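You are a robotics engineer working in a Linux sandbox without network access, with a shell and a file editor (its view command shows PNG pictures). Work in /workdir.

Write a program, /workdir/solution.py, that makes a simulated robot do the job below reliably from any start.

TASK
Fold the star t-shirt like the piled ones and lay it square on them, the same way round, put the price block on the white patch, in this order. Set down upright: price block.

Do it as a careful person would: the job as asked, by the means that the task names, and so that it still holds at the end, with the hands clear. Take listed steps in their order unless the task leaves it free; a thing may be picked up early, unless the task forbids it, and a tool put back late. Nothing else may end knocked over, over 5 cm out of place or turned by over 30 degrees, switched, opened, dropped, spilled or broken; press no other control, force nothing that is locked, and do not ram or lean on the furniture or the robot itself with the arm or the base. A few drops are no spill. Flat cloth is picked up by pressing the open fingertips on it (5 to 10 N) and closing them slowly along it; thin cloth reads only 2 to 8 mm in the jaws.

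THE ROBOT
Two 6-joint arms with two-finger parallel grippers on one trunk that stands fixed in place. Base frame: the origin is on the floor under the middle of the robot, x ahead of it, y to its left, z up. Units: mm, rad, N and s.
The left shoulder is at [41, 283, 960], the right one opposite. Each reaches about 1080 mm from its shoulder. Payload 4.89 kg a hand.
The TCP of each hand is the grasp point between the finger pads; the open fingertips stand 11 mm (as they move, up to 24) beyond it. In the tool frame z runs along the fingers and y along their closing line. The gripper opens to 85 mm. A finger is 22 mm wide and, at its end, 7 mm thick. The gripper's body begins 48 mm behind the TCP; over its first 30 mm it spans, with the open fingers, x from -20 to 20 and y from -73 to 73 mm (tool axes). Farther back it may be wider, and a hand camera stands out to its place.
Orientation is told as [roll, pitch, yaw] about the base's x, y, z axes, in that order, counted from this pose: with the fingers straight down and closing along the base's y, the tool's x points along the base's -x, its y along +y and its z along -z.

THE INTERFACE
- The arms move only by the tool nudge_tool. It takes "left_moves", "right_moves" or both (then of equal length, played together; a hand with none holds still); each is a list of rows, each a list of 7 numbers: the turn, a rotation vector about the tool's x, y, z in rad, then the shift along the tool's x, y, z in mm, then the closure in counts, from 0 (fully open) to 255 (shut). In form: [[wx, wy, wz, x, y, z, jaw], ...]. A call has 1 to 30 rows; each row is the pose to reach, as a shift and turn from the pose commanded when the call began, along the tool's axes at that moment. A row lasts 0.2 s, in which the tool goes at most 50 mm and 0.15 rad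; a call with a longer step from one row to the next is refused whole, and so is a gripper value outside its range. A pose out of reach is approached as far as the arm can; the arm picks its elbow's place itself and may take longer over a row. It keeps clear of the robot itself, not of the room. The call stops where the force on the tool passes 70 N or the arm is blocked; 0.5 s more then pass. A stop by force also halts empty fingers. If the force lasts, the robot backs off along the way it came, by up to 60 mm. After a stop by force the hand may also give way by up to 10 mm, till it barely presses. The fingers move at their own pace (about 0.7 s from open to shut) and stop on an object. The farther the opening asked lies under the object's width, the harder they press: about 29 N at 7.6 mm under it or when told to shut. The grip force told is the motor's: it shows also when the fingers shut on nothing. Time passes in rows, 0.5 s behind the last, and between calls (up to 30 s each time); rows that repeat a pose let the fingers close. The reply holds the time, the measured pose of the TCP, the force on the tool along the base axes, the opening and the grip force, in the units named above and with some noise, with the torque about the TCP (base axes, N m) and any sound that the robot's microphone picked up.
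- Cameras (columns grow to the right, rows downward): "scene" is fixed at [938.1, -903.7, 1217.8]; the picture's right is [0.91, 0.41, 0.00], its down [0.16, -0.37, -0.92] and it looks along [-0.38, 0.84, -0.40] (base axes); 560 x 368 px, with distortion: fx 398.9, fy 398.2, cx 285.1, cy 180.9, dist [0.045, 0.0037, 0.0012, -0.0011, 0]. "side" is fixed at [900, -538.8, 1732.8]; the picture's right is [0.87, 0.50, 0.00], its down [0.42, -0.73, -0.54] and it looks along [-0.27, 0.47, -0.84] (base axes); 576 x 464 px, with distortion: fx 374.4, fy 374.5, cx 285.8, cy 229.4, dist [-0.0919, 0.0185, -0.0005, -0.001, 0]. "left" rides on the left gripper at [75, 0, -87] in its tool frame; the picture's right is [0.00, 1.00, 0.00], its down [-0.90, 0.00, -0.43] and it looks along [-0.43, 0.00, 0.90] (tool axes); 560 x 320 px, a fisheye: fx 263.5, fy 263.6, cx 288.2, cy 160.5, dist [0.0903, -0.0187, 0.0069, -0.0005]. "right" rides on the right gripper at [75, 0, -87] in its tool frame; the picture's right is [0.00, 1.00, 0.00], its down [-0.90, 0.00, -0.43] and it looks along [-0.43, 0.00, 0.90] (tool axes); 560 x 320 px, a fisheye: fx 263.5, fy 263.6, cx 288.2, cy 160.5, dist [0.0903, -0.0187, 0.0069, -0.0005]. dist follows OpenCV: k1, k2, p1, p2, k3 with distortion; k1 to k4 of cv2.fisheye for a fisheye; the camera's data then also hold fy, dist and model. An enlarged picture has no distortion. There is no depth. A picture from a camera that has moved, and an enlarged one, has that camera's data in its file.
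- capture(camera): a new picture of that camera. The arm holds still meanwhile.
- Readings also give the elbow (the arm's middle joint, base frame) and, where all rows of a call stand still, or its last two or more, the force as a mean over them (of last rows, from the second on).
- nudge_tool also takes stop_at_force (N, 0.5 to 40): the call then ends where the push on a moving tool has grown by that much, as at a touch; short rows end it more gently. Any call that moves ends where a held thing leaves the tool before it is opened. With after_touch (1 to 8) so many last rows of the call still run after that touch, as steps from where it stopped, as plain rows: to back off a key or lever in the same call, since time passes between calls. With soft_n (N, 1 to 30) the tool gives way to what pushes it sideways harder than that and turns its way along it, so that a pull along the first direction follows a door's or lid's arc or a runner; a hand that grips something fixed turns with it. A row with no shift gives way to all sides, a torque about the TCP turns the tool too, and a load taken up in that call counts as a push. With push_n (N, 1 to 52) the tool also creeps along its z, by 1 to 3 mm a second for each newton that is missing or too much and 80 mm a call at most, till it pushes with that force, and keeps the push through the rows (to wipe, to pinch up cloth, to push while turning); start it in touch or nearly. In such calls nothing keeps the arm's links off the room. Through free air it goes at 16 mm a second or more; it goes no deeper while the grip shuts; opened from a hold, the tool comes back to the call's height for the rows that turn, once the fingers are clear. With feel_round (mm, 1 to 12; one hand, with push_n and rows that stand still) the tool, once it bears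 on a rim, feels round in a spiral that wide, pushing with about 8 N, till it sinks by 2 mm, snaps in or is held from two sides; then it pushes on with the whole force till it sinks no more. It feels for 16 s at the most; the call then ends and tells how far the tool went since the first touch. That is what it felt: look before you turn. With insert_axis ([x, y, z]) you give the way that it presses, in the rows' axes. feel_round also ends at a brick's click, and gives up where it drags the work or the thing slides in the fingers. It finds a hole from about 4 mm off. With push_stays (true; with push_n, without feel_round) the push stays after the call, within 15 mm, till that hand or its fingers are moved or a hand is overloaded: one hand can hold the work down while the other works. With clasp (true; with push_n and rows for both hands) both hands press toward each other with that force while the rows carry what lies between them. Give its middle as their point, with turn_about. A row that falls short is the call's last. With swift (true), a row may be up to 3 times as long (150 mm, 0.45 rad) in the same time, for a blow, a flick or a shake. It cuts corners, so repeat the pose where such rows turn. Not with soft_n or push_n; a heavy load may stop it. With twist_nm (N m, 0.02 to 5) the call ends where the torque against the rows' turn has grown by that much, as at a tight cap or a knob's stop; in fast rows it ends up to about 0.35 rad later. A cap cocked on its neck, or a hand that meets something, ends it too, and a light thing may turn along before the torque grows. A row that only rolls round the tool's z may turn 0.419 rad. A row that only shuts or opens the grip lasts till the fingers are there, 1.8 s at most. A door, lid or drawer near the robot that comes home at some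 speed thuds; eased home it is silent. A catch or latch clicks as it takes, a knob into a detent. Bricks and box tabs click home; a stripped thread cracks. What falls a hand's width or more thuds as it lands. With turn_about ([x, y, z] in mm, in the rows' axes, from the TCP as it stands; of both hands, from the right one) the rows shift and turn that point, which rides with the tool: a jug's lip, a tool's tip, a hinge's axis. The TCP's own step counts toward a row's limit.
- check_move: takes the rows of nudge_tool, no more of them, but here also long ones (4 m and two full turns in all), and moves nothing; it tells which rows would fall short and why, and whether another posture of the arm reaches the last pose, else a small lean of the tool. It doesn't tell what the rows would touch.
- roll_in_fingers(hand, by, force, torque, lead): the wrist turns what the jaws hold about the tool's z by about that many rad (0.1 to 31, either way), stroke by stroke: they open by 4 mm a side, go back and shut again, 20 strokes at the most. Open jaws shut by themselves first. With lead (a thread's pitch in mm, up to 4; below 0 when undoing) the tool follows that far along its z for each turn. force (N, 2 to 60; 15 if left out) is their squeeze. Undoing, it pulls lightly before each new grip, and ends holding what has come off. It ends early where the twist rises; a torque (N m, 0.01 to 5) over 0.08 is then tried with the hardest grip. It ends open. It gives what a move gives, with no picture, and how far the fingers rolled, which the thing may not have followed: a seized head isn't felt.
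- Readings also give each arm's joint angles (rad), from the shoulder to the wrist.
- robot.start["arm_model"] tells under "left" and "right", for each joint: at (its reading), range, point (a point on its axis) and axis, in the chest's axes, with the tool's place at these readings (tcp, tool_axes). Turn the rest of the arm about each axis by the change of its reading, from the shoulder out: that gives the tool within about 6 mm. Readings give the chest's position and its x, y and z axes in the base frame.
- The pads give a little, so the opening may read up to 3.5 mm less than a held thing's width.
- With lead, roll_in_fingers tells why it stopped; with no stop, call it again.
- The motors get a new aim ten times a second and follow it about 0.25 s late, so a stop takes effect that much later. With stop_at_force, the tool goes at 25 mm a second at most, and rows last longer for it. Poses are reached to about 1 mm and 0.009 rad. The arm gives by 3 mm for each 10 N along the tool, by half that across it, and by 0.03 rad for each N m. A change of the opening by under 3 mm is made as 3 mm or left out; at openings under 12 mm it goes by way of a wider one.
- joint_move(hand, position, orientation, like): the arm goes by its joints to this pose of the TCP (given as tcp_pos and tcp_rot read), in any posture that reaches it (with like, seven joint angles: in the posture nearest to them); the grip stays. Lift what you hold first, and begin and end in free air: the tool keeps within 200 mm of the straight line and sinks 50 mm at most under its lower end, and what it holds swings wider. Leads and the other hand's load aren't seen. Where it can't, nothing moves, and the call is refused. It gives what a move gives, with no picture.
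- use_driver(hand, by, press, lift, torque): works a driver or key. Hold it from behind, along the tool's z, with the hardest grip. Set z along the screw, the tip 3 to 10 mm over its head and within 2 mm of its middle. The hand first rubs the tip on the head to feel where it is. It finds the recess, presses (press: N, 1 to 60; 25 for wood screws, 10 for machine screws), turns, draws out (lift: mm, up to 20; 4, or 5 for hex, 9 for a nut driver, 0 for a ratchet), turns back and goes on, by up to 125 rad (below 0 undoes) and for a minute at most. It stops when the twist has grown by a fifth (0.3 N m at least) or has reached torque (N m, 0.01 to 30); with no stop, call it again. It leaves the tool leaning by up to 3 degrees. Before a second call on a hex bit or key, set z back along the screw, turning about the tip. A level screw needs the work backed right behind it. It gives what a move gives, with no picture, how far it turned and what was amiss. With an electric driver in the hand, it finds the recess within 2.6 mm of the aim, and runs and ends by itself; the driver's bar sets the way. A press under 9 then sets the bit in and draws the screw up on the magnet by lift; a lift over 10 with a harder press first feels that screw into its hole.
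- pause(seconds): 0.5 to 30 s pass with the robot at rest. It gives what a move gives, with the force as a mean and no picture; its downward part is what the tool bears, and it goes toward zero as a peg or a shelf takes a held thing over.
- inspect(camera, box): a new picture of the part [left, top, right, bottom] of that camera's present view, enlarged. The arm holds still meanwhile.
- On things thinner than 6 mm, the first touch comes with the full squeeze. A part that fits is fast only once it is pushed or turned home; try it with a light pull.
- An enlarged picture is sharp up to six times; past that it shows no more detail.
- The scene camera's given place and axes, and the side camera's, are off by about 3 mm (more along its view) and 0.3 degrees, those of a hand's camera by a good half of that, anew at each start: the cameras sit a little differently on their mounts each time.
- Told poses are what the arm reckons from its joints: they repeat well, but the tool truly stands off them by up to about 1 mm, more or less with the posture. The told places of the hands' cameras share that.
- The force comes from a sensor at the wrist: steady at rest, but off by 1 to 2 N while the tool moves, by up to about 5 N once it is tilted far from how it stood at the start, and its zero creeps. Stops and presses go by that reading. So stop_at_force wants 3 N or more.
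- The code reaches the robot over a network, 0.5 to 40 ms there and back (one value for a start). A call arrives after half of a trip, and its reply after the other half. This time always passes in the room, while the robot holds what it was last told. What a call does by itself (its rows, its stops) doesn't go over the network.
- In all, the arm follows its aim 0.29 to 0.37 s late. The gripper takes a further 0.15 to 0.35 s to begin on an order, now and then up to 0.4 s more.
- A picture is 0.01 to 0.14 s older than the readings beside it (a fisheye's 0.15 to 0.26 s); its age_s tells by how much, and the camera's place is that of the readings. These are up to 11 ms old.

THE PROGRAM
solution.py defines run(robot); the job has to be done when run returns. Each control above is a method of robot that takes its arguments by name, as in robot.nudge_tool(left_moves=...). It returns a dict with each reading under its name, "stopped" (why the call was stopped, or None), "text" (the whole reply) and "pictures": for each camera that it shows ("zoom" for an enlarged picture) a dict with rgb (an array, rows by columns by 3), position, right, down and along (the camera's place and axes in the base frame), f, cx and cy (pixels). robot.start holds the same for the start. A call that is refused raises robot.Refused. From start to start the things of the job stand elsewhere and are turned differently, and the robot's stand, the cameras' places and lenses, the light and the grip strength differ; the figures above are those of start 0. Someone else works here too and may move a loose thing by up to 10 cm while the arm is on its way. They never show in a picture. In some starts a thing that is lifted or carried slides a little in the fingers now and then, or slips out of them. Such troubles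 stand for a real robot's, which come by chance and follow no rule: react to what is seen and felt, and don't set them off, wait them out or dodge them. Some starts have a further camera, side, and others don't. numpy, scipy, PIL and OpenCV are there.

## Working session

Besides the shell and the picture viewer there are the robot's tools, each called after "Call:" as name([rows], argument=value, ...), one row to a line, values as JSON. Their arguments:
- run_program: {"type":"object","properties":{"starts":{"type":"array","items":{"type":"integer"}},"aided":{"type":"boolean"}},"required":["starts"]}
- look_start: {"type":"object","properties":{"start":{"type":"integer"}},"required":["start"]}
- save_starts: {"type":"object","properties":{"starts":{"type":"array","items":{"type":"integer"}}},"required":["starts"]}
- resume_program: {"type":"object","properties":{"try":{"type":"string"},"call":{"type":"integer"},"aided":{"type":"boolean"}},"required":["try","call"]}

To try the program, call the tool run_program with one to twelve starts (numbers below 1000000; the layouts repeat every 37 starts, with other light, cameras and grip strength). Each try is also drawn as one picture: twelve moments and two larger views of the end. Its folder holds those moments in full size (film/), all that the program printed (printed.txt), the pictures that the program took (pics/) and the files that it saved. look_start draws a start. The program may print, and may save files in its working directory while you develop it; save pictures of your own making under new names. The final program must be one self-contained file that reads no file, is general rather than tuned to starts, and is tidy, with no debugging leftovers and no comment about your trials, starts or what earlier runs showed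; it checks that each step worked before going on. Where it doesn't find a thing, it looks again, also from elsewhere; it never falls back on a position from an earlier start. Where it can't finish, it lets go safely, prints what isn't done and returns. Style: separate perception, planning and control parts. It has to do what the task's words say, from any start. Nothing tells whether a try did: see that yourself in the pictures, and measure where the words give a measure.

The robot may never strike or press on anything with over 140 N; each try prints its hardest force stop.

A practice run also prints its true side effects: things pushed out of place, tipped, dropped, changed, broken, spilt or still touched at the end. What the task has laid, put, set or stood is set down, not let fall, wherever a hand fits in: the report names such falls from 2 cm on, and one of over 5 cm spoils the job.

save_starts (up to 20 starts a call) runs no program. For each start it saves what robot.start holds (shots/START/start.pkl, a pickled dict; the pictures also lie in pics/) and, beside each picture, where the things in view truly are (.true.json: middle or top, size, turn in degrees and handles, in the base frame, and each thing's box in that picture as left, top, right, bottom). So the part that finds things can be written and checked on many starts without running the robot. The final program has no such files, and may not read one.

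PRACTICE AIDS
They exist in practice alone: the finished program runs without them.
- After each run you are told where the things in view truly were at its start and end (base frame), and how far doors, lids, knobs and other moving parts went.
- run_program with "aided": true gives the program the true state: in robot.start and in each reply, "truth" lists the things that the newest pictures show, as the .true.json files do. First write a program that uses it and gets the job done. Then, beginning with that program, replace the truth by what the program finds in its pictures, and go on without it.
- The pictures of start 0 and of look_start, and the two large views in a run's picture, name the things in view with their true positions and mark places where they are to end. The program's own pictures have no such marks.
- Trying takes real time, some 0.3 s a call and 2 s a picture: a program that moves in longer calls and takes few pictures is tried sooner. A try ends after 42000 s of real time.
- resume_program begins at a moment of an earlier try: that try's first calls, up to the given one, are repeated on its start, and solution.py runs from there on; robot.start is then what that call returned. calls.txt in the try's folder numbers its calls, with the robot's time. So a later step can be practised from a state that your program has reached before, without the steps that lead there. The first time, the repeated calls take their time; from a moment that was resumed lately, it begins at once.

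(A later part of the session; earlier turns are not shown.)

View /workdir/tmp/s.jpg

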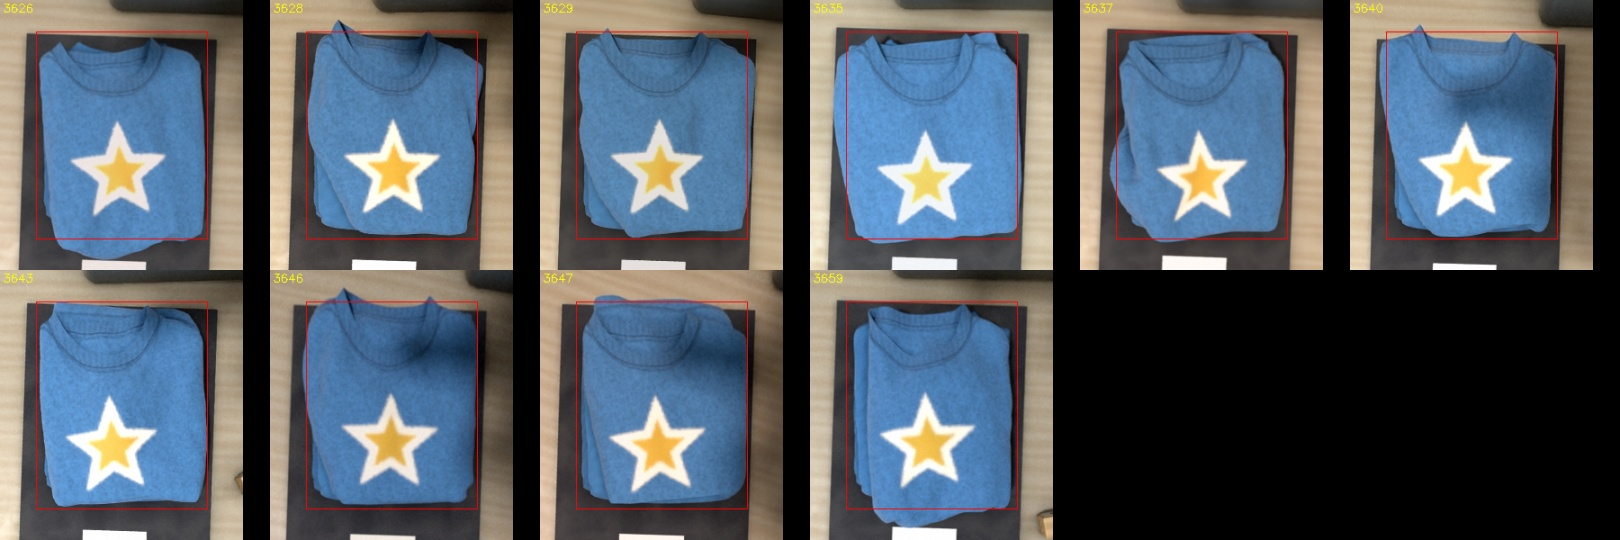

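```bash
cd /workdir; cat dev/f5_job.py
```

```text
# --------------------------------------------------------------------------
# The job
# --------------------------------------------------------------------------

LOOKOUTS = [{"left": (510, 400, 1310), "right": (510, -200, 1310)},
            {"left": (600, 150, 1310), "right": (600, -350, 1310)},
            {"left": (520, 600, 1310), "right": (560, 100, 1310)}]
PASSES, LAYS, MISFIT_LIMIT = 12, 3, 24.0
ASKEW = 2.43  # by how much the shirt lies turned when it is laid down by two opposite corners
FOUR_LAYERS = 3.2  # the least opening with both halves of the doubled shirt in the jaws

# How a hand tries for the lowest tip, as (slant, opening, bite, the thickest hold that it keeps). Below a
# sleeve, a hem corner and the other sleeve hang side by side: the left hand goes for the nearer one alone.
TIP_GRIPS = {"left": [(0.2, 54, 13, 3.3), (0.2, 54, 13, 3.3), (0.0, 66, 15, 4.0), (-0.1, 80, 20, 15.0)],
             "right": [(-0.03, 80, 15, 15.0), (-0.03, 80, 15, 15.0), (0.25, 80, 25, 15.0), (-0.25, 80, 35, 15.0)]}


class Job:
    def __init__(self, robot):
        self.rig = Rig(robot)
        self.arms, self.site = self.rig.arms, Site()
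        self.regrip = None  # the hand and the point by which the lying shirt is best taken up anew, if that is known
        self.tip_hand = None  # the hand that last took the shirt by a tip

    # Looking

    def look(self, hand, frame, u_range, v_range, z=0.0, step=1.5, swing=0.0):
        """A top view from a hand's camera. The other hand makes way unless it holds something."""
        corners = np.array([frame.point(u, v, z) for u in u_range for v in v_range])
        arm, direction, other = self.arms[hand], self.site.table.angle + swing, OTHER[hand]
        if self.rig.holds(other):
            ways = self.rig.first_clear({hand: [view_from_above(arm, corners, direction - SIDE[hand] * 0.4 * k, 1.5 - 0.15 * k)]}
                                        for k in range(4))
        else:
            ways = {hand: [view_from_above(arm, corners, direction)], other: [parking(self.arms, self.site.table, other)]}
        self.rig.make_way(ways, rest=2)
        margin = np.array([-20, 20])
        return TopView(self.rig.enlarge(hand, corners), frame, u_range + margin, v_range + margin, z, step)

    def seek(self, what, find, hand, *where):
        """What a finder makes of a top view, looking from other sides till it finds something."""
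        reason = ""
        for swing in (0.0, 0.45, -0.45):
            try:
                found = find(self.look(hand, *where, swing=swing))
            except Trouble as trouble:
                found, reason = None, f": {trouble}"
            if found is not None:
                return found
        raise Trouble(f"{what} is not to be seen{reason}")

    def sight_board(self):
        for lookout in LOOKOUTS:
            self.rig.move({h: [(np.array(lookout[h], float), tool_frame(0, 0.2), JAW_WIDTH)] for h in HANDS}, rest=2)
            found = find_board([self.rig.capture(h) for h in HANDS])
            if found:
                return found
        raise Trouble("the pile and the white patch are not to be seen")

    def locate_pile(self):
        site = self.site
        site.pile, site.pile_size, site.pile_shirt = self.seek(
            "the pile", find_pile, "right", site.pile, (-140, 140), (-130, 130))

    def locate_patch(self):
        site = self.site
        site.patch = self.seek("the white patch", find_patch, "right", site.patch, (-80, 80), (-130, 130), 0, 1.0)

    def locate_tub(self):
        site = self.site
        v_range = site.table_end - 510, site.table_end + 50
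        site.tub = self.seek("the tub", find_tub, "left", site.table, (10, 410), v_range, TUB_HEIGHT, 2.0)

    def locate_shirt(self, v_range, about):
        """The frame of the shirt that lies chest up on the table, and its rim in that frame."""
        def find(view):
            shirt = find_star(view, about)
            return shirt and (shirt, Silhouette(view).rim_in(shirt))

        return self.seek("the star", find, "left", self.site.table, (0, 400), v_range, 6)

    def survey(self):
        site = self.site
        board, star_height = self.sight_board()
        site.table = Frame(at_height(board.origin, self.rig.feel_height("right", board.point(60, 210, 12))), board.angle)
        site.patch = Frame(site.table.point(0, 0, BOARD_HEIGHT), board.angle)
        site.pile = Frame(site.patch.point(PATCH_TO_PILE, 0, star_height + 5), board.angle)
        edge = self.seek("the table's edge", find_edge, "left", site.table, (-140, 0), (170, 520), 0, 2.0)
        site.table = edge.at(0, edge.local(board.origin)[1])
        leftwards = site.table.at(0, 0, -np.pi / 2)
        end = self.seek("the table's end", find_edge, "left", leftwards, (-1000, -650), (40, 440), 0, 2.0)
        site.table_end = site.table.local(end.origin)[1]
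        self.locate_pile()
        self.locate_patch()
        self.locate_tub()
        site.tub_home = site.tub
        site.board_home = site.board_aside = site.board()

    # The tub and the board

    def slide_tub(self, goal):
        rig, site = self.rig, self.site
        for _ in range(4):
            if dist(site.tub.origin, goal.origin) < 20 and abs(wrap(site.tub.angle - goal.angle)) < 0.15:
                return
            (p, rot), (q, end_rot) = wall_grips(self.arms["left"], [site.tub, goal])
            try:
                rig.move({"left": [(p + 110 * UP, rot, 34), (p + 40 * UP,)]})
                if not rig.move({"left": [(p,)]}, stop_at_force=8):
                    rig.carry({"left": [(p - UP, rot, 0)]}, rest=3)
                    rig.carry({"left": [(p + 2 * UP,), (q + 2 * UP, end_rot), (q,)]})
            except Trouble as trouble:
                print(f"The tub: {trouble}.")
            rig.let_go(["left"], 30)
            self.locate_tub()
        raise Trouble("the tub does not go where it should")

    def return_tub(self):
        self.locate_tub()
        self.slide_tub(self.site.tub_home)

    def slide_board(self, goal):
        """Pushes the board along the table till it stands abreast of a frame."""
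        rig, site = self.rig, self.site
        for _ in range(4):
            distance, before = site.board_to(goal), site.board()
            if abs(distance) < 15:
                return
            hand, rot, p, q = board_push(self.arms, before, distance, wrap(goal.angle - before.angle))
            rig.make_way({hand: [lean(self.arms[hand], p + 120 * UP, rot), (p + 40 * UP, rot)],
                          OTHER[hand]: [parking(self.arms, site.table, OTHER[hand])]})
            rig.move({hand: [(p - 6 * UP,)]}, stop_at_force=4)
            level = rig.aim[hand][0][2] + 0.5
            if level < p[2] + 4:
                rig.move({hand: [(at_height(p, level),), (at_height(q, level),)]}, stop_at_force=20)
            rig.move({hand: [(rig.aim[hand][0] - 15 * unit(q - p) + 3 * UP,)]})
            rig.let_go([hand], 0)
            site.patch = Frame(site.patch.origin + (rig.aim[hand][0] - p) @ site.table.v * site.table.v, site.patch.angle)
            self.locate_patch()
            site.pile = Frame(site.pile.origin + site.board().origin - before.origin, site.patch.angle)
        raise Trouble("the board does not go where it should")

    def return_board(self):
        self.slide_board(self.site.board_home)

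    def make_room(self):
        """Slides the tub aside, and the board too if the right arm needs that. The block then rides on the board."""
        site = self.site
        room = needed_room(self.arms["right"], site)
        self.slide_tub(site.tub_aside())
        if room:
            self.place_block(beside=-78)
            site.board_aside = site.board_home.under(site.board_home.origin - room * site.table.v)
            self.slide_board(site.board_aside)
            site.table, site.table_end = site.table.at(0, -room), site.table_end + room

    # The shirt

    def take_from_tub(self):
        """Takes the shirt with the left hand if it is heaped in the tub; returns whether it was."""
        rig, site = self.rig, self.site
        view = self.look("left", site.tub, (-130, 130), (-150, 150), 40)
        heap = Silhouette(view, site.tub.beyond(view.points, TUB_SIZE) < 0)
        if heap.area < 12000:
            return False
        p = heap.middle()
        rot = tool_frame(site.table.angle, least_tilt(self.arms["left"], p, site.table.angle) or 0.0)
        for height in (58, 42, 30):
            rig.move({"left": [(p + 165 * UP, rot, 52), (p + height * UP,), (p + (height - 1) * UP, None, 0)]}, rest=4)
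            if rig.holds("left"):
                return True
        raise Trouble("the fingers get no hold of the heap")

    def pick_up(self):
        """Takes the shirt from the tub, the table or the pile; returns the hand that holds it."""
        site, regrip = self.site, self.regrip
        self.regrip = self.tip_hand = None
        if regrip is None and self.take_from_tub():
            return "left"
        view = self.look("left", site.table, (10, 450), (-280, site.table_end), 10, 2.5)
        shirt = Silhouette(view, site.board().beyond(view.points, BOARD_SIZE) > 20)
        if shirt.area > 5000:
            hand, pinch = pick_up_pinch(self.arms, site, shirt, *(regrip or ("left", shirt.middle())))
        else:
            shoulder = site.pile.point(60, 55, 20)
            hand, pinch = "right", Pinch(shoulder, self.arms["right"].outward(shoulder), 40)
        if hand == "right":
            self.rig.move({"left": [parking(self.arms, site.table, "left")]})
        if not self.rig.pinch({hand: pinch}):
            self.regrip = regrip
            raise Trouble("the fingers get no hold of the shirt")
        if regrip and regrip[0] == hand == "right" and dist(pinch.point, regrip[1]) < 40:
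            self.tip_hand = hand
        return hand

    def hold_up(self, hand, other_waypoint):
        """Lifts the shirt to where it hangs free, while the other hand makes way."""
        arm, tip, place = self.arms[hand], self.rig.tip(hand), hanging_place(self.arms, self.site.table)
        way = [lean(arm, place.point(0, 0, HANG_HEIGHT), tool_frame(arm.outward(place.origin)), 1.2)]
        if tip[2] < place.origin[2] + 330:
            way.insert(0, lean(arm, at_height(tip, place.origin[2] + 340), tool_frame(arm.outward(tip)), 0.5))
        self.rig.move({hand: way, OTHER[hand]: [other_waypoint]})

    def sight_lowest(self, hand, depth, slant):
        """The lowest tip of the shirt that hangs from the other hand, sought about that far down; or None."""
        rig, top = self.rig, self.rig.tip(OTHER[hand])
        tip, pics = top - depth * UP, []
        for swing, rest in (-0.55, 9), (0.45, 2), (0.0, 2):
            direction = self.arms[hand].outward(top) + SIDE[hand] * swing
            rig.move({hand: [view_from_beside(at_height(top, tip[2]), direction)]}, rest=rest)
            pics.append(rig.capture(hand))
            if len(pics) > 1 and (tip := lowest_tip(pics, top, self.site.table.origin[2] + 70, slant)) is None:
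                break
        return tip

    def take_lowest(self, hand):
        """The hand takes the lowest tip of the shirt that hangs from the other. Returns how far down that was."""
        rig, top = self.rig, self.rig.tip(OTHER[hand])
        rot = tool_frame(self.arms[hand].outward(top), 1.3)
        ahead = rot[:, 2]
        for depth, (slant, opening, bite, thickest) in zip((360, 400, 280, 440), TIP_GRIPS[hand]):
            if not rig.holds(OTHER[hand]):
                raise Trouble("the shirt slipped out of a hand")
            tip = self.sight_lowest(hand, depth, slant)
            if tip is None:
                continue
            p = tip + bite * UP - 3 * ahead
            rig.move({hand: [(p - 110 * ahead - 45 * UP, rot, opening), (p + 5 * ahead - 28 * UP,), (p + 5 * ahead,), (p,)]})
            rig.shut(hand)
            if rig.holds(hand) and rig.gap(hand) < thickest:
                self.tip_hand = hand
                return dist(top, tip)
            rig.move({hand: [(p - 3 * ahead, None, 70), (p - 3 * ahead,), (p - 120 * ahead - 20 * UP,)]})
        self.put_down()
        raise Trouble("the fingers get no hold of the lowest tip")

    def take_corners(self, holder):
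        """Passes the shirt on by its lowest tips till both hands hold one, the left hand last. Returns their distance."""
        rig, table = self.rig, self.site.table
        place = hanging_place(self.arms, table)
        self.hold_up(holder, parking(self.arms, table, OTHER[holder]))
        while True:
            by_tip, taker = holder == self.tip_hand, OTHER[holder]
            length = self.take_lowest(taker)
            if by_tip and taker == "left":
                return length
            rig.carry(way_through(self.arms, [(abreast(place, 0, 420, 0.8 * min(length, 400)), 0.9)]), 240)
            p = rig.aim[holder][0]
            rig.move({holder: [(p + UP, None, JAW_WIDTH)]}, rest=2)
            self.hold_up(taker, (p - 220 * heading(self.arms[holder].outward(place.origin)) + 40 * SIDE[holder] * table.v,))
            holder = taker

    def lay_askew(self, length):
        """Lays the shirt down by two corners, of which the left hand keeps its own. Returns the frame between them."""
        rig, table = self.rig, self.site.table
        spread, lay = askew_lay(self.arms, table, hanging_place(self.arms, table), min(450, length + 20))
        rig.carry(spread, 240, rest=1)
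        rig.carry(lay)
        left, right = map(rig.tip, HANDS)
        rig.let_go(["right"], 45)
        return Frame((left + right) / 2, bearing(left - right) - np.pi / 2)

    def locate_askew(self, line):
        """The frame of the shirt that trails from that line with its hem in the left hand, and how much of its star shows."""
        silhouette = self.seek("the shirt", Silhouette, "right", self.site.table, (-10, 380), (140, 580), 5)
        shirt, share = silhouette.fit(outline(-CUFF, -NECK), line.angle - ASKEW)
        mirrored, mirrored_share = silhouette.fit(outline(NECK, CUFF), line.angle + ASKEW)
        if share > max(0.8, mirrored_share + 0.15):
            return shirt, star_share(silhouette)
        self.regrip = sleeve_grip(mirrored) if mirrored_share > max(0.85, share + 0.15) else ("left", line.point(-60, 50))
        raise Trouble("it does not hang by the right corners")

    def lay_flat(self, line):
        """Takes the shoulder above the held hem corner and spreads the shirt by that side."""
        rig, table = self.rig, self.site.table
        for inset in (0, 8, 16):
            shirt, star = self.locate_askew(line)
            shoulder = Pinch(shirt.point(-66 - inset, -145, 2), wrap(shirt.angle + np.pi), 30 + inset, apart=1)
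            if rig.pinch({"right": shoulder}):
                break
            rig.let_go(["right"], 45)
        else:
            raise Trouble("the fingers get no hold of the shoulder")
        grips = {"left": (rig.tip("left"), tool_frame(table.angle)),
                 "right": (rig.tip("right"), tool_frame(shoulder.direction, shoulder.tilt))}
        lift, lay = flat_lay(self.arms, table, grips, chest_up=star > 0.01, covered=star < 0.7)
        rig.carry(lift, 240, rest=3)
        rig.carry(lay)
        rig.let_go(HANDS, 45)

    def double_up(self, shift):
        """Folds the hem half of the spread shirt under its chest half. Returns the frame of the fold."""
        rig, table = self.rig, self.site.table
        for _ in range(3):
            self.regrip, self.tip_hand = belly_grip(table.at(165, 165, -np.pi / 2)), None
            shirt, rim = self.locate_shirt((130, 610), table.angle - np.pi / 2)
            self.regrip = belly_grip(shirt)
            pinches = waist_pinches(table, shirt, rim)
            if rig.pinch(pinches):
                self.regrip = None
                ways = rig.first_clear(half_lay(self.arms, table, shirt, pinches, shift))
                rig.carry({h: way[:3] for h, way in ways.items()}, rest=4)
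                rig.carry({h: way[3:] for h, way in ways.items()}, 170)
                left, right = map(rig.tip, HANDS)
                rig.let_go(HANDS, 22)
                return Frame((left + right) / 2, bearing(left - right) - np.pi / 2)
            rig.let_go(HANDS, 32)
        raise Trouble("the fingers get no hold of the waist")

    def lay_on_pile(self, fold):
        """Lays the doubled shirt on the pile, turning both of its sides under on the way."""
        rig, site = self.rig, self.site
        self.locate_pile()
        for inset in (10, 18, 26, 26):
            shirt, rim = self.locate_shirt(site.table.local(fold.origin)[1] + np.array([-280, 80]), fold.angle)
            found, self.regrip = find_doubled(rim), belly_grip(shirt, -190)
            if found is None:
                raise Trouble("it is not evenly doubled")
            waist, open_end = found
            shoulder = np.clip(open_end - inset, -65, -16 - inset)
            pinches = side_pinches(shirt, waist, shoulder, stroke_tilt(self.arms["left"], site.pile))
            aside = pinches["left"].point - 60 * shirt.u + 165 * UP
            rig.move({"left": [lean(self.arms["left"], aside, tool_frame(shirt.angle, 0.3), gap=34)]})
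            if rig.pinch(pinches) and rig.gap("right") > FOUR_LAYERS:
                break
            rig.let_go(HANDS, 40)
        else:
            raise Trouble("the fingers get no hold of the side fold")
        self.regrip = None
        rise, carry = pile_lay(self.arms, site, shirt, pinches, waist)
        rig.carry(rig.first_clear(rise), 170)
        ways = rig.first_clear(carry)
        rig.carry({h: way[:6] for h, way in ways.items()}, rest=6)
        rig.carry({h: way[6:8] for h, way in ways.items()}, 150, rest=1)
        rig.carry({h: way[8:] for h, way in ways.items()}, 150)
        rig.let_go(HANDS, 26)

    def smooth(self):
        """Presses the folds of the shirt on the pile flat."""
        self.rig.move({"left": [parking(self.arms, self.site.table, "left")]})
        way = smoothing(self.arms["right"], self.site.pile)
        if way:
            self.rig.move({"right": way})

    def keep_one_hold(self):
        """Opens the hands but for one that holds the shirt and may keep it. Returns that hand, or None."""
        keeper = next((h for h in HANDS if self.rig.holds(h) and self.regrip is None), None)
        others = [h for h in HANDS if h != keeper and self.rig.opening[h] < 60]
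        if others:
            self.rig.let_go(others, 60)
        return keeper

    def put_down(self):
        """Lays the shirt on the table if a hand still has it."""
        hand, table = self.keep_one_hold(), self.site.table
        if hand:
            self.hold_up(hand, parking(self.arms, table, OTHER[hand]))
            place = hanging_place(self.arms, table).point(0, 180 if hand == "left" else 100, 40)
            self.rig.move({hand: [lean(self.arms[hand], place, tool_frame(self.arms[hand].outward(place)))]}, 150)
            self.rig.let_go([hand], 60)

    def fold_shirt(self):
        site, lays = self.site, 0
        shift = needed_shift(self.arms["left"], site)
        for _ in range(PASSES):
            try:
                if site.board_to(site.board_aside) < -25:
                    self.put_down()
                    self.slide_board(site.board_aside)
                length = self.take_corners(self.keep_one_hold() or self.pick_up())
                self.lay_flat(self.lay_askew(length))
                fold = self.double_up(shift)
                self.slide_board(site.board_aside.at(0, shift))
                self.lay_on_pile(fold)
                succeeds(self.smooth, "pressing the folds flat")
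                lays += 1
                off = self.seek("the pile", lambda view: misfit(view, site), "right", site.pile, (-140, 140), (-120, 120), 25)
                if off <= MISFIT_LIMIT:
                    return
                if lays == LAYS:
                    print(f"Not done well: the shirt lies on the pile, but {off:.0f} mm off.")
                    return
                raise Trouble(f"it lies {off:.0f} mm off the pile")
            except Trouble as trouble:
                print(f"The shirt is taken up anew: {trouble}.")
        raise Trouble("it did not come out right")

    # The price block

    def move_block(self, block, spot):
        """Carries the block to a spot, low and lengthwise, so that it would not tip if it slipped."""
        rig, arm = self.rig, self.arms["right"]
        p, rot = block_grip(arm, block, spot.angle + np.pi / 2)
        q, end_rot = block_grip(arm, spot, spot.angle + np.pi / 2)
        rig.move({"right": [(p + 90 * UP, rot, 56)]}, rest=2)
        around = [block.point(u, v, BLOCK_HEIGHT) for u in (-60, 60) for v in (-60, 60)]
        again = find_block(TopView(rig.enlarge("right", around), block, (-60, 60), (-60, 60), BLOCK_HEIGHT))
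        if again is None or dist(again.origin, block.origin) > 10:
            raise Trouble("it is no longer where it was seen")
        rig.move({"right": [(p + 32 * UP,)]})
        if rig.move({"right": [(p,)]}, stop_at_force=5):
            raise Trouble("the fingers met something")
        rig.carry({"right": [(p, rot, 0)]}, rest=4)
        if abs(rig.gap("right") - BLOCK_SIZE[0]) > 6:
            raise Trouble("the fingers do not hold it across its width")
        over = q + 24 * UP
        rig.carry({"right": [(at_height(p, over[2]),), (over + spot.local(p)[1] * spot.v, end_rot), (over,)]}, 120, rest=1)
        rig.move({"right": [(q - 3 * UP,)]}, 25, stop_at_force=4)

    def set_down_block(self):
        """Opens the right hand, first lowering what it may hold till that stands."""
        rig = self.rig
        p = rig.aim["right"][0]
        if rig.holds("right") and abs(rig.state["right_wrist_force"][2]) < 3 and p[2] > self.site.patch.origin[2] + 40:
            rig.move({"right": [(at_height(p, self.site.table.origin[2] + BLOCK_HEIGHT - 5),)]}, 25, stop_at_force=4)
        rig.let_go(["right"], 56)

    def place_block(self, beside=0):
        """Stands the block on the patch, or on the board that far to the left of it."""
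        site = self.site
        self.locate_patch()
        spot, abreast_of_patch = site.patch.at(0, beside), site.table.at(0, site.table.local(site.patch.origin)[1])
        for _ in range(6):
            block = site.on_support(
                self.seek("the price block", find_block, "right", abreast_of_patch, (0, 300), (-320, 110), BLOCK_HEIGHT + 4))
            if stands_within(block, spot):
                return
            try:
                self.move_block(block, spot)
            except Trouble as trouble:
                print(f"The price block: {trouble}.")
            self.set_down_block()
        raise Trouble("the price block does not come to stand in its place")

    # Ending

    def withdraw(self):
        self.rig.make_way({h: [parking(self.arms, self.site.table, h)] for h in HANDS})


def succeeds(step, what):
    try:
        step()
    except Trouble as trouble:
        print(f"Not done: {what}, as {trouble}.")
        return False
    return True


def run(robot):
    job = Job(robot)
    if not succeeds(job.survey, "the whole job"):
        return
    folded = succeeds(job.make_room, "folding the shirt") and succeeds(job.fold_shirt, "folding the shirt")
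    if not folded:
        print("Not done: placing the price block, which comes after the shirt.")
        succeeds(job.put_down, "laying the shirt down")
    succeeds(job.return_board, "putting the board back")
    succeeds(job.return_tub, "putting the tub back")
    if folded:
        succeeds(job.place_block, "placing the price block")
    succeeds(job.withdraw, "taking the hands away")
```

```bash
cd /workdir; cat dev/f3_plan.py
```

```text
# --------------------------------------------------------------------------
# Planning. A waypoint is (TCP, orientation, opening); what it leaves out or gives as None is kept.
# A grip is (fingertips, orientation), and an arm leans outwards from it as far as its reach needs.
# --------------------------------------------------------------------------

HANG_HEIGHT = 620.0
SIDE_FOLD = -88.0
FULL_REACH = 1078.0
SIDE_LEANS = [{"left": left, "right": right} for left, right in ((0, 0), (0.3, 0.2), (0.55, 0.35), (0.8, 0.5))]

# Where the hands take the two ends of the pinched side fold over the pile, as (v, z): out to the left
# while the loose side settles, then back to the right.
STROKE = {"left": [(-22, 328), (148, 161), (61, 97), (-10, 50), (-77, 24)],
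          "right": [(-66, 328), (104, 161), (53, 97), (-14, 50), (-65, 24)]}
FOLD_SPOTS = [(50, -60), (-20, -60), (-88, -60), (-92, 0), (-88, 60), (-40, 60), (10, 60), (60, 60)]


class Site:
    """What stands where, as last seen."""

    def __init__(self):
        self.table = None  # on the near edge, with u onto the table; the free room begins a half board to its left
        self.table_end = None  # v of the table's left end
        self.patch = self.board_home = self.board_aside = self.tub = self.tub_home = None
        self.pile = self.pile_size = self.pile_shirt = None  # at the height of the pile's top

    def tub_aside(self):
        """Where the tub is out of the way and still stands safely."""
        return self.table.at(np.clip(self.table.local(self.tub_home.origin)[0], 190, 260), self.table_end - 72)

    def board(self):
        """The frame on the table under the middle of the board that carries the pile and the patch."""
        return self.table.under(self.patch.point(PATCH_TO_BOARD, 0), self.patch.angle - self.table.angle)

    def board_to(self, goal):
        """How far the board has to go to the left to stand abreast of a frame."""
        return (goal.origin - self.board().origin) @ self.table.v

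    def on_support(self, block):
        """The block's frame at the height of what it stands on."""
        support = self.patch if self.board().beyond(block.origin, BOARD_SIZE) < 0 else self.table
        return support.under(block.origin, block.angle - support.angle)


def stands_within(block, spot):
    """Whether the block stands wholly on a spot of the patch's size."""
    corners = [block.point(a * BLOCK_SIZE[0] / 2, b * BLOCK_SIZE[1] / 2) for a in (-1, 1) for b in (-1, 1)]
    return spot.beyond(corners, PATCH_SIZE).max() < 1


def lean(arm, tip, rot, least=0.0, gap=0.0):
    """The waypoint for a grip."""
    axis = np.cross(heading(arm.outward(tip)), UP)
    for tilt in np.arange(least, 1.45, 0.05):
        leaning = turn(axis * tilt) @ rot
        if arm.reaches(tip - leaning[:, 2] * tip_reach(gap), leaning):
            return tip - leaning[:, 2] * tip_reach(gap), leaning, gap
    raise Trouble("a place is out of reach")


def least_tilt(arm, tip, direction, start=0.0):
    """The least tilt along a bearing, from start on, at which the fingers reach a point from above; or None."""
    outwards = np.sign(np.cos(arm.outward(tip) - direction))
    for tilt in start + outwards * np.arange(0, 1.0, 0.05):
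        rot = tool_frame(direction, tilt)
        if all(arm.reaches(tip + UP * z - rot[:, 2] * 22, rot) for z in (0, 60)):
            return tilt
    return None


def view_from_above(arm, points, direction, steepest=1.5):
    """The waypoint from which the hand's camera sees the points, as steeply as the reach allows."""
    ahead, aside = heading(direction), heading(direction + np.pi / 2)
    for slope in np.arange(steepest, 0.5, -0.08):
        for distance in range(300, 700, 20):
            camera = points.mean(0) - distance * (ahead * np.cos(slope) - UP * np.sin(slope))
            angles = np.arctan2((points - camera) @ ahead, camera[2] - points[:, 2])
            if np.ptp(angles) < 0.68 and np.abs((points - camera) @ aside).max() < distance:
                break
        rot = tool_frame(direction, angles.max() - 0.1 - CAMERA_SLANT)
        if arm.reaches(camera - rot @ CAMERA_IN_TOOL + 8 * UP, rot):
            return camera - rot @ CAMERA_IN_TOOL, rot, JAW_WIDTH
    raise Trouble("a view is out of reach")


def view_from_beside(point, direction):
    """The waypoint from which the hand's camera looks level at a point."""
    rot = tool_frame(direction, np.pi / 2 - CAMERA_SLANT)
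    return point - 300 * heading(direction) - rot @ CAMERA_IN_TOOL, rot, JAW_WIDTH


def parking(arms, table, hand):
    tip = table.point(0, 640 if hand == "left" else -20, 230)
    return lean(arms[hand], tip, tool_frame(table.angle), gap=JAW_WIDTH)


def hanging_place(arms, table):
    """The frame on the table over which both arms can best get at a hanging shirt."""
    def cost(place):
        radii = [arm.radius(place.origin) for arm in arms.values()]
        return dist(place.origin, table.point(170, 300)) + 5 * (max(690 - min(radii), 0) + max(max(radii) - 950, 0))

    return min((table.at(u, v) for u in range(130, 420, 10) for v in range(0, 400, 10)), key=cost)


def abreast(frame, u, z, width, rots=None):
    """Grips on both sides of a frame's u axis."""
    return {h: (frame.point(u, SIDE[h] * width / 2, z), rots[h] if rots else tool_frame(frame.angle)) for h in HANDS}


def way_through(arms, steps):
    """Both hands' waypoints for steps of (grips, least lean)."""
    return {h: [lean(arms[h], *grips[h], least) for grips, least in steps] for h in HANDS}


def in_reach(arms, grips):
    if any(arms[h].radius(tip) > 1065 for h, (tip, _) in grips.items()):
        return False
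    try:
        return bool(way_through(arms, [(grips, 0.6)]))
    except Trouble:
        return False


def ways_apart(arms, table, choices):
    """Ways for hands that work close together, for choices of (steps of grips, how far each hand leans to its side)."""
    for steps, leans in choices:
        if any(arms[h].radius(grips[h][0]) > FULL_REACH for grips in steps for h in HANDS):
            continue
        rolls = {h: turn(table.u * -SIDE[h] * leans[h]) for h in HANDS}
        try:
            yield {h: [lean(arms[h], grips[h][0], rolls[h] @ grips[h][1]) for grips in steps] for h in HANDS}
        except Trouble:
            continue


def askew_lay(arms, table, place, width):
    """Two ways that draw the shirt, held by opposite corners, over the table's edge and onto the table.

    The line of the hands is turned so that the left arm does not end over the shoulder, which the right one takes next."""
    wanted = np.clip((500 - table.local(arms["left"].base)[1]) / 400, 0, 0.3)
    options = [(u, angle) for u in range(310, 200, -10) for angle in np.arange(wanted, -0.4, -0.05)]
    for u, angle in sorted(options, key=lambda o: -o[0] - 100 * o[1]):
        frame = table.at(u, 375 + 70 * max(angle, 0), angle)
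        if in_reach(arms, abreast(frame, 0, 25, width)):
            level = abreast(table.at(table.local(place.origin)[0], 355), 0, 390, width - 50)
            return (way_through(arms, [(level, 0.8), (abreast(frame, -335, 355, width - 30), 0.4)]),
                    way_through(arms, [(abreast(frame, along, z, width), least)
                                       for along, z, least in ((-325, 290, 0.3), (-85, 70, 0.2), (0, 25, 0.2))]))
    raise Trouble("the table is out of reach")


def turned_over(arm, tip, direction, tilt):
    """The waypoint for shut fingers that lean back from a bearing, camera down, turned further if the reach needs it."""
    for more in np.arange(0, 0.85, 0.1):
        rot = tool_frame(direction + more, -tilt)
        if arm.reaches(tip - rot[:, 2] * tip_reach(0), rot):
            return tip - rot[:, 2] * tip_reach(0), rot, 0.0
    raise Trouble("a place is out of reach")


def flat_lay(arms, table, grips, chest_up, covered):
    """Two ways that lift the shirt by its near side and draw it out flat.

    It is drawn towards the table's edge if it lay chest up, and else away from it, which turns it over.
    If its free hem corner covered it, the held one is twisted, and the left hand turns over to undo that."""
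    rots = {"left": tool_frame(table.angle), "right": tool_frame(table.angle + np.pi / 2)}
    lane, width, held = table.at(0, 395), 368, dist(grips["left"][0], grips["right"][0]) - 4
    far = next((u for u in range(380, 200, -10) if in_reach(arms, abreast(lane, u + 30 * covered, 380, width + 12, rots))), 200)
    raised = {h: (at_height(tip, table.origin[2] + 150), rot) for h, (tip, rot) in grips.items()}
    if chest_up:
        start, draw = far, ((far, 370, 0.6), (100, 70, 0.4), (20, 22, 0.2))
    else:
        end = min(far - 50, 310)
        start, draw = -40, ((-40, 290, 0.4), (end - 80, 70, 0.2), (end, 22, 0.1))
    over = 100 if covered else far - 60
    lift = way_through(arms, [(raised, 0.2), (abreast(lane, over, 400, held, rots), 0.5),
                              (abreast(lane, start, 400, width, rots), 0.6)])
    lay = way_through(arms, [(abreast(lane, u, z, width, rots), least) for u, z, least in draw])
    if covered:
        def corner(u, z, span, tilt):
            return turned_over(arms["left"], lane.point(u + 30, span / 2 - 16, z), table.angle + 2.0, tilt)

        lift["left"][1:] = corner(over, 400, held, 1.15), corner(start, 400, width, 1.15)
        lay["left"] = [corner(u, z, width, tilt) for (u, z, _), tilt in zip(draw, (1.15, 0.95, 0.55))]
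    return lift, lay


class Pinch:
    """Fingers that close on cloth at a point, from an opening span, across the bearing direction.

    The finger to the right of that bearing runs lower by drop. The hand tilts along the bearing by tilt at
    least, and further the way of the sign of apart where the other hand is in its way."""

    def __init__(self, point, direction, span, drop=0.0, tilt=0.0, apart=0):
        self.point, self.direction, self.span, self.drop = point, direction, span, drop
        self.least, self.tilt, self.apart = tilt, tilt, apart

    def settle(self, arm, more=0.0):
        """Chooses the tilt; returns whether the point can be reached."""
        self.tilt = least_tilt(arm, self.point, self.direction, self.least + more * self.apart)
        return self.tilt is not None

    def waypoint(self, lift=0.0, share=1.0):
        gap = self.span * share
        rot = turn(heading(self.direction) * self.drop / (max(gap, 14) + 7)) @ tool_frame(self.direction, self.tilt)
        lift += 0.8 * PAD_HALF_WIDTH * abs(rot[2, 0])
        return self.point + UP * lift - rot[:, 2] * tip_reach(gap), rot, gap


def waist_pinches(table, shirt, rim):
    """Where to take the spread shirt at both ends of the line that halves it."""
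    waist = -221
    across = rim[np.abs(rim[:, 0] - waist) < 10, 1]
    hem = rim[np.abs(rim[:, 1]) < 60, 0].min()
    if abs(hem + SHIRT_LENGTH) > 45 or across.max() < SHIRT_HALF_WIDTH - 30 or across.min() > SIDE_FOLD - 10:
        raise Trouble("the shirt does not lie flat")
    near = max(across.min(), -SHIRT_HALF_WIDTH) + 16
    near += max(16 - table.local(shirt.point(waist, near))[0], 0)
    far = min(across.max(), SHIRT_HALF_WIDTH) - 17
    direction = shirt.angle + np.pi / 2
    return {"left": Pinch(shirt.point(waist, far, 3), direction, 32),
            "right": Pinch(shirt.point(waist, near, 3), direction, 32, apart=1)}


def side_pinches(shirt, waist, shoulder=-26, tilt=0.3):
    """Where to take the doubled shirt on its right side fold: next to the waist, at u = waist, and at u = shoulder."""
    return {"left": Pinch(shirt.point(waist + 20, SIDE_FOLD, 5), shirt.angle, 34, tilt=min(tilt, 0.6), apart=1),
            "right": Pinch(shirt.point(shoulder, SIDE_FOLD, 5), shirt.angle + 0.55, 42, drop=2.5, apart=-1)}


def stroke_tilt(arm, pile):
    """The tilt that the left hand needs over the pile. It pinches with that too, since tilting later would pleat the cloth."""
    return min(least_tilt(arm, pile.point(-87, STROKE["left"][-1][0]), pile.angle, 0.3) or 0.7, 0.7)


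def half_lay(arms, table, shirt, pinches, shift):
    """Ways that lift the shirt at its waist and lay it down doubled, chest up, where it can be pinched again."""
    ends = {h: shirt.local(pinch.point) for h, pinch in pinches.items()}
    middle, width = (ends["left"] + ends["right"]) / 2, dist(ends["left"], ends["right"]) + 6
    start = shirt.at(*middle)

    def grips(frame, u, z, tilted=0.0):
        return abreast(frame, u, z, width, {h: tool_frame(frame.angle + np.pi / 2, pinches[h].tilt * tilted) for h in HANDS})

    def choices():
        options = [(v, angle, leans) for v in (440, 410, 480, 520, 560) if v >= 380 + shift
                   for angle in (0, -0.15, 0.15, 0.3, 0.45) for leans in SIDE_LEANS]
        for v, angle, leans in sorted(options, key=lambda o: abs(o[0] - 440) / 150 + 2 * abs(o[1]) + o[2]["left"]):
            fold = table.at(178, v, angle - np.pi / 2)
            next_pinches = side_pinches(fold.at(SHIRT_LENGTH / 2, 15), -SHIRT_LENGTH / 2)
            if all(pinch.settle(arms[h]) for h, pinch in next_pinches.items()):
                goal = fold.at(0, middle[1])
                yield [grips(start, 0, 60, 1.0), grips(start, 60, 250, 0.5), grips(goal, 280, 255),
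                       grips(goal, 265, 215), grips(goal, 95, 60), grips(goal, 0, 20)], leans

    return ways_apart(arms, table, choices())


def pile_lay(arms, site, shirt, pinches, waist):
    """Choices of ways that lift the doubled shirt by its side fold, and of ways that take it onto the pile."""
    left, right = pinches["left"], pinches["right"]
    half = (dist(left.point, right.point) + 5) / 2
    start = shirt.under((left.point + right.point) / 2)
    goal = site.pile.at(shirt.local(start.origin)[0] - waist / 2 + 5, 0)
    twist, high = right.direction - shirt.angle, goal.origin[2] - start.origin[2] + 365
    stroke = np.array([STROKE[h] for h in HANDS], float).swapaxes(0, 1)

    def grips(frame, spots, share=0.0, back=0.0):
        """Both ends at their (v, z), with the hands that share of the way from their first tilts to their last."""
        return {"left": (frame.point(-half, *spots[0]), tool_frame(frame.angle, left.tilt * (1 - share) + back * share)),
                "right": (frame.point(half, *spots[1]),
                          tool_frame(frame.angle + twist * (1 - 0.7 * share), right.tilt * (1 - share)))}

    def carry(back):
        first, last, swing = start.point(0, 110), goal.point(0, stroke[0, 1, 0]), wrap(goal.angle - start.angle)
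        steps = [grips(start.under(first + s * (last - first), s * swing), [(0, high)] * 2, s, back) for s in np.arange(1, 7) / 6]
        return steps + [grips(goal, spots, 1.0, back) for spots in stroke]

    rise = [grips(start, [spot] * 2) for spot in ((0, 90), (70, 220), (110, high - 30))]
    choices = (stroke_tilt(arms["left"], site.pile), 0, 0.3), (0.3, 0.2, 0.3), (0.15, 0.35, 0.3), (0, 0.55, 0.4), (0, 0.8, 0.5)
    return (ways_apart(arms, site.table, ((rise, leans) for leans in SIDE_LEANS)),
            ways_apart(arms, site.table, ((carry(tilt), dict(zip(HANDS, leans))) for tilt, *leans in choices)))


def smoothing(arm, pile):
    """The way along which the half-open fingertips press down the folds of the shirt on the pile."""
    way = []
    for u, v in FOLD_SPOTS:
        spot = Pinch(pile.point(u, v, 13), pile.angle, 30)
        if spot.settle(arm):
            way += [spot.waypoint(lift) for lift in (50, 50, 10, 0, 0, 50, 50)]
    return way


def needed_room(arm, site):
    """How far to the right the board has to go for the right arm to reach the spread shirt and the pile's far end."""
    for room in (0, 100, 150):
        collar = site.pile.point(92, STROKE["right"][1][0] - room)
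        if arm.radius(site.table.point(75, 390 - room)) < 1025 and arm.radius(collar) < FULL_REACH:
            return room
    raise Trouble("the right arm does not reach enough of the table")


def needed_shift(arm, site):
    """How far to the left the board has to go, once the shirt is doubled, for the left arm to reach the stroke's end."""
    corner = site.board_aside.point(PATCH_TO_PILE - PATCH_TO_BOARD - 92, STROKE["left"][-1][0] - 5)
    if arm.radius(corner) < 1020:
        return 0
    return next((shift for shift in (60, 80, 100) if arm.radius(corner + shift * site.table.v) < 1005), 130)


def board_push(arms, board, distance, swing):
    """The hand that pushes the board to the left by that much, its orientation, and its places before and after.

    It pushes so far beside the middle of the weight that the board turns by about swing."""
    side = np.sign(distance)
    rot, touch = tool_frame(board.angle + side * np.pi / 2, 0.2), -side * (BOARD_SIZE[1] / 2 + PAD_HALF_WIDTH)
    u = 19 + np.clip(8000 * swing / distance, -25, 25)
    tips = np.array([board.point(u, v, 3) for v in (touch - 16 * side, touch + distance)])
    hand = "left" if side < 0 and arms["right"].radius(tips).max() > 980 else "right"
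    rot = lean(arms[hand], max(tips, key=arms[hand].radius) + 20 * UP, rot)[1]
    return hand, rot, *(tips - rot[:, 2] * tip_reach(0))


def wall_grips(arm, tubs):
    """The poses in which the fingers straddle the right wall of the tub, for its places."""
    walls = [tub.point(0, -TUB_SIZE[1] / 2, TUB_HEIGHT - 8) for tub in tubs]
    tilts = [least_tilt(arm, wall - 22 * UP, tub.angle) for wall, tub in zip(walls, tubs)]
    if None in tilts:
        raise Trouble("the tub is out of reach")
    return [(wall, tool_frame(tub.angle, max(tilts) + 0.1)) for wall, tub in zip(walls, tubs)]


def sleeve_grip(shirt):
    """The hand and the point by which a lying shirt is taken up anew: the right hand at the tip of a sleeve."""
    return "right", shirt.point(-116, 220)


def belly_grip(shirt, u=-290):
    """The same for a shirt that lies square to the table: the left hand low on its near half."""
    return "left", shirt.point(u, -70)


def pick_up_pinch(arms, site, shirt, first, near):
    """The hand and the pinch that take a lying shirt well inside its silhouette, as near to a point as can be."""
    view = shirt.view
    free = ((shirt.depth > 15) & (view.u > 25) & (np.abs(site.tub.beyond(view.points, TUB_SIZE)) > 50)
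            & (site.board().beyond(view.points, BOARD_SIZE) > 45))
    for hand in first, OTHER[first]:
        points = view.points[free & (arms[hand].radius(view.points) < 1030)]
        if len(points):
            point = points[np.linalg.norm(points - near, axis=1).argmin()]
            return hand, Pinch(point + 12 * UP, arms[hand].outward(point), 40)
    raise Trouble("the shirt lies where no hand can take it")


def block_grip(arm, block, near):
    """The pose in which the fingers take the block across its width, with the hand's bearing near that one."""
    direction = near + wrap(block.angle + np.pi / 2 - near, np.pi)
    p, rot = block.point(0, 0, BLOCK_HEIGHT - 3), tool_frame(direction)
    if not arm.reaches(p, rot):
        raise Trouble("the price block is out of reach")
    return p, rot
```

```bash
cd /workdir; cat dev/f4_rig.py; ls runs | tail -15
```

```text
# --------------------------------------------------------------------------
# Control
# --------------------------------------------------------------------------

class Rig:
    """The two arms and their cameras."""

    def __init__(self, robot):
        self.robot, self.state = robot, robot.start
        chest = np.array(robot.start["chest position"], float)
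        self.arms = {h: Kinematics(robot.start["arm_model"][h], chest) for h in HANDS}
        self.aim = {h: self.measured(h) for h in HANDS}
        self.opening = {h: min(self.gap(h), JAW_WIDTH) for h in HANDS}

    def measured(self, hand):
        rot = Rotation.from_euler("xyz", self.state[hand + "_tcp_rot"]).as_matrix()
        return np.array(self.state[hand + "_tcp_pos"], float), rot @ FINGERS_DOWN

    def tip(self, hand):
        p, rot = self.aim[hand]
        return p + rot[:, 2] * tip_reach(self.opening[hand])

    def gap(self, hand):
        return self.state[hand + "_finger_gap"]

    def holds(self, hand):
        return self.opening[hand] < 1 and self.gap(hand) > 0.8

    def _call(self, control, **arguments):
        try:
            reply = getattr(self.robot, control)(**arguments)
        except self.robot.Refused as refusal:
            raise Trouble(f"the robot refused a call: {refusal}") from refusal
        if "left_tcp_pos" in reply:
            self.state = reply
        return reply

    def _rows(self, paths):
        moves = {}
        for hand, path in paths.items():
            origin, axes = self.aim[hand]
            moves[hand + "_moves"] = [[*map(float, rotvec(axes.T @ rot)), *map(float, axes.T @ (p - origin)),
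                                       int(round(255 * (1 - gap / JAW_WIDTH)))] for p, rot, gap in path]
        return moves

    def route(self, ways, speed=240.0, rest=0):
        """One pose a row through the waypoints of one or both hands, which pass them together."""
        now = {h: (*self.aim[h], self.opening[h]) for h in ways}
        paths = {h: [] for h in ways}
        for k in range(max(map(len, ways.values()))):
            ahead = {}
            for hand, way in ways.items():
                goal = (*way[min(k, len(way) - 1)], None, None)
                ahead[hand] = tuple(old if new is None else new for old, new in zip(now[hand], goal))
            spins = {h: rotvec(now[h][1].T @ ahead[h][1]) for h in ways}
            count = int(np.ceil(max(max(dist(now[h][0], ahead[h][0]) / (0.2 * speed),
                                        np.linalg.norm(spins[h]) / 0.145, 1) for h in ways)))
            for hand in ways:
                (p, rot, gap), (q, _, new_gap) = now[hand], ahead[hand]
                for s in np.arange(1, count + 1) / count:
                    paths[hand].append((p + s * (q - p), rot @ turn(s * spins[hand]), gap + s * (new_gap - gap)))
                now[hand] = paths[hand][-1]
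        return {h: path + path[-1:] * rest for h, path in paths.items()}

    def play(self, paths, **options):
        """Runs the rows. With stop_at_force, returns whether a touch ended them."""
        for first in range(0, max(map(len, paths.values())), 30):
            parts = {h: path[first:first + 30] for h, path in paths.items()}
            reply = self._call("nudge_tool", **self._rows(parts), **options)
            stopped, short = reply["stopped"], "short" in reply["text"]
            for hand, part in parts.items():
                p, rot, gap = part[-1]
                self.aim[hand] = self.measured(hand) if stopped or short or options else (p, rot)
                self.opening[hand] = min(self.gap(hand), JAW_WIDTH) if stopped and self.gap(hand) > 30 else gap
            if stopped and "stop_at_force" in options:
                return True
            if stopped or any(dist(self.aim[h][0], part[-1][0]) > 45 for h, part in parts.items()):
                raise Trouble(f"a move ended early: {stopped or 'a pose is out of reach'}")
        return False

    def move(self, ways, speed=240.0, rest=0, **options):
        return self.play(self.route(ways, speed, rest), **options)

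    def carry(self, ways, speed=200.0, rest=0):
        """A move with something in each moving hand, which has to be there still at its end."""
        self.move(ways, speed, rest)
        if not all(map(self.holds, ways)):
            raise Trouble("the load slipped out of a hand")

    def shut(self, hand):
        """Shuts the fingers and waits till they are there."""
        self.move({hand: [(None, None, 0)]}, rest=1)
        if self.gap(hand) > 3:
            self.move({hand: [(None, None, 0)]})

    def is_clear(self, ways):
        """Whether the arms can go these ways without getting in each other's."""
        paths = self.route(ways)
        count = max(map(len, paths.values()))
        picks = np.linspace(count - 1, 0, min(count, 30)).round().astype(int)[::-1]
        rows = self._rows({h: [path[k] for k in picks] for h, path in paths.items()})
        return "short" not in self._call("check_move", **rows)["text"]

    def first_clear(self, choices):
        for ways in choices:
            if self.is_clear(ways):
                return ways
        raise Trouble("the arms find no clear way")

    def make_way(self, ways, **pace):
        """A move of empty hands, which go one after the other if they would get in each other's way."""
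        if len(ways) < 2 or self.is_clear(ways):
            self.move(ways, **pace)
            return
        for hand in HANDS[::-1] if self.is_clear({"right": ways["right"]}) else HANDS:
            self.move({hand: ways[hand]}, **pace)

    def feel_height(self, hand, point):
        """The height of the surface a little below a point."""
        p, rot, gap = lean(self.arms[hand], point, tool_frame(self.arms[hand].outward(point)), gap=30.0)
        self.move({hand: [(p + 80 * UP, rot, gap), (p,)]})
        touched = self.move({hand: [(p - 45 * UP,)]}, 15, stop_at_force=4)
        height = self.tip(hand)[2] - PAD_HALF_WIDTH * abs(rot[2, 0]) - 1
        self.move({hand: [(p + 80 * UP,)]})
        if not touched:
            raise Trouble("the table is not to be felt")
        return height

    def pinch(self, pinches):
        """Presses the open fingertips on cloth, closes them along it and eases it up. Returns whether each hand has some."""
        for more in (0, 0.25, 0.5, 0.7, 0.9):
            if not all(pinch.settle(self.arms[h], more) for h, pinch in pinches.items()):
                raise Trouble("the cloth is out of reach")
            if self.is_clear({h: [pinch.waypoint(70), pinch.waypoint()] for h, pinch in pinches.items()}):
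                break
        self.move({h: [pinch.waypoint(70)] for h, pinch in pinches.items()})
        self.move({h: [pinch.waypoint(13), pinch.waypoint()] for h, pinch in pinches.items()})
        paths = {}
        for hand, pinch in pinches.items():
            closing = [pinch.waypoint(share=share) for share in (1, 1, 0.8, 0.6, 0.42, 0, 0, 0, 0)]
            paths[hand] = [(self.aim[hand][0] + p - closing[0][0], rot, gap) for p, rot, gap in closing]
        self.play(paths, push_n=7)
        try:
            self.carry({h: [(self.aim[h][0] + 24 * UP,)] for h in pinches}, 30, rest=1)
        except Trouble:
            return False
        return True

    def let_go(self, hands, gap):
        """Opens the hands, draws them back along their fingers and raises them as far as there is room."""
        back, up = {}, {}
        for hand in hands:
            p, rot = self.aim[hand]
            back[hand] = [(p + UP * 0.5, None, gap), (p,), (p + UP * 0.5,), (p - rot[:, 2] * 35,)]
            up[hand] = [lean(self.arms[hand], p - rot[:, 2] * 11 + UP * 100, rot, gap=gap)]
        if self.is_clear({h: back[h] + up[h] for h in hands}):
            self.move({h: back[h] + up[h] for h in hands}, speed=150)
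            return
        self.move(back, speed=150)
        for hand in HANDS[::-1]:
            if hand in hands and self.is_clear({hand: up[hand]}):
                self.move({hand: up[hand]}, speed=150)

    def capture(self, hand):
        return self._call("capture", camera=hand)["pictures"][hand]

    def enlarge(self, hand, points):
        """An enlarged picture of the part of the hand camera's view that holds these points."""
        whole = self.capture(hand)
        pixels, size = project(whole, points), np.array(whole["rgb"].shape[1::-1])
        low = np.clip(pixels.min(0) - 25, 0, size - 30)
        high = np.clip(pixels.max(0) + 25, low + 30, size)
        return self._call("inspect", camera=hand, box=[int(x) for x in (*low, *high)])["pictures"]["zoom"]
029_start3589
030_start3589
031_start3589
032_start3626
032_start3627
032_start3628
032_start3629
032_start3635
032_start3637
032_start3640
032_start3643
032_start3646
032_start3647
032_start3649
032_start3659
```

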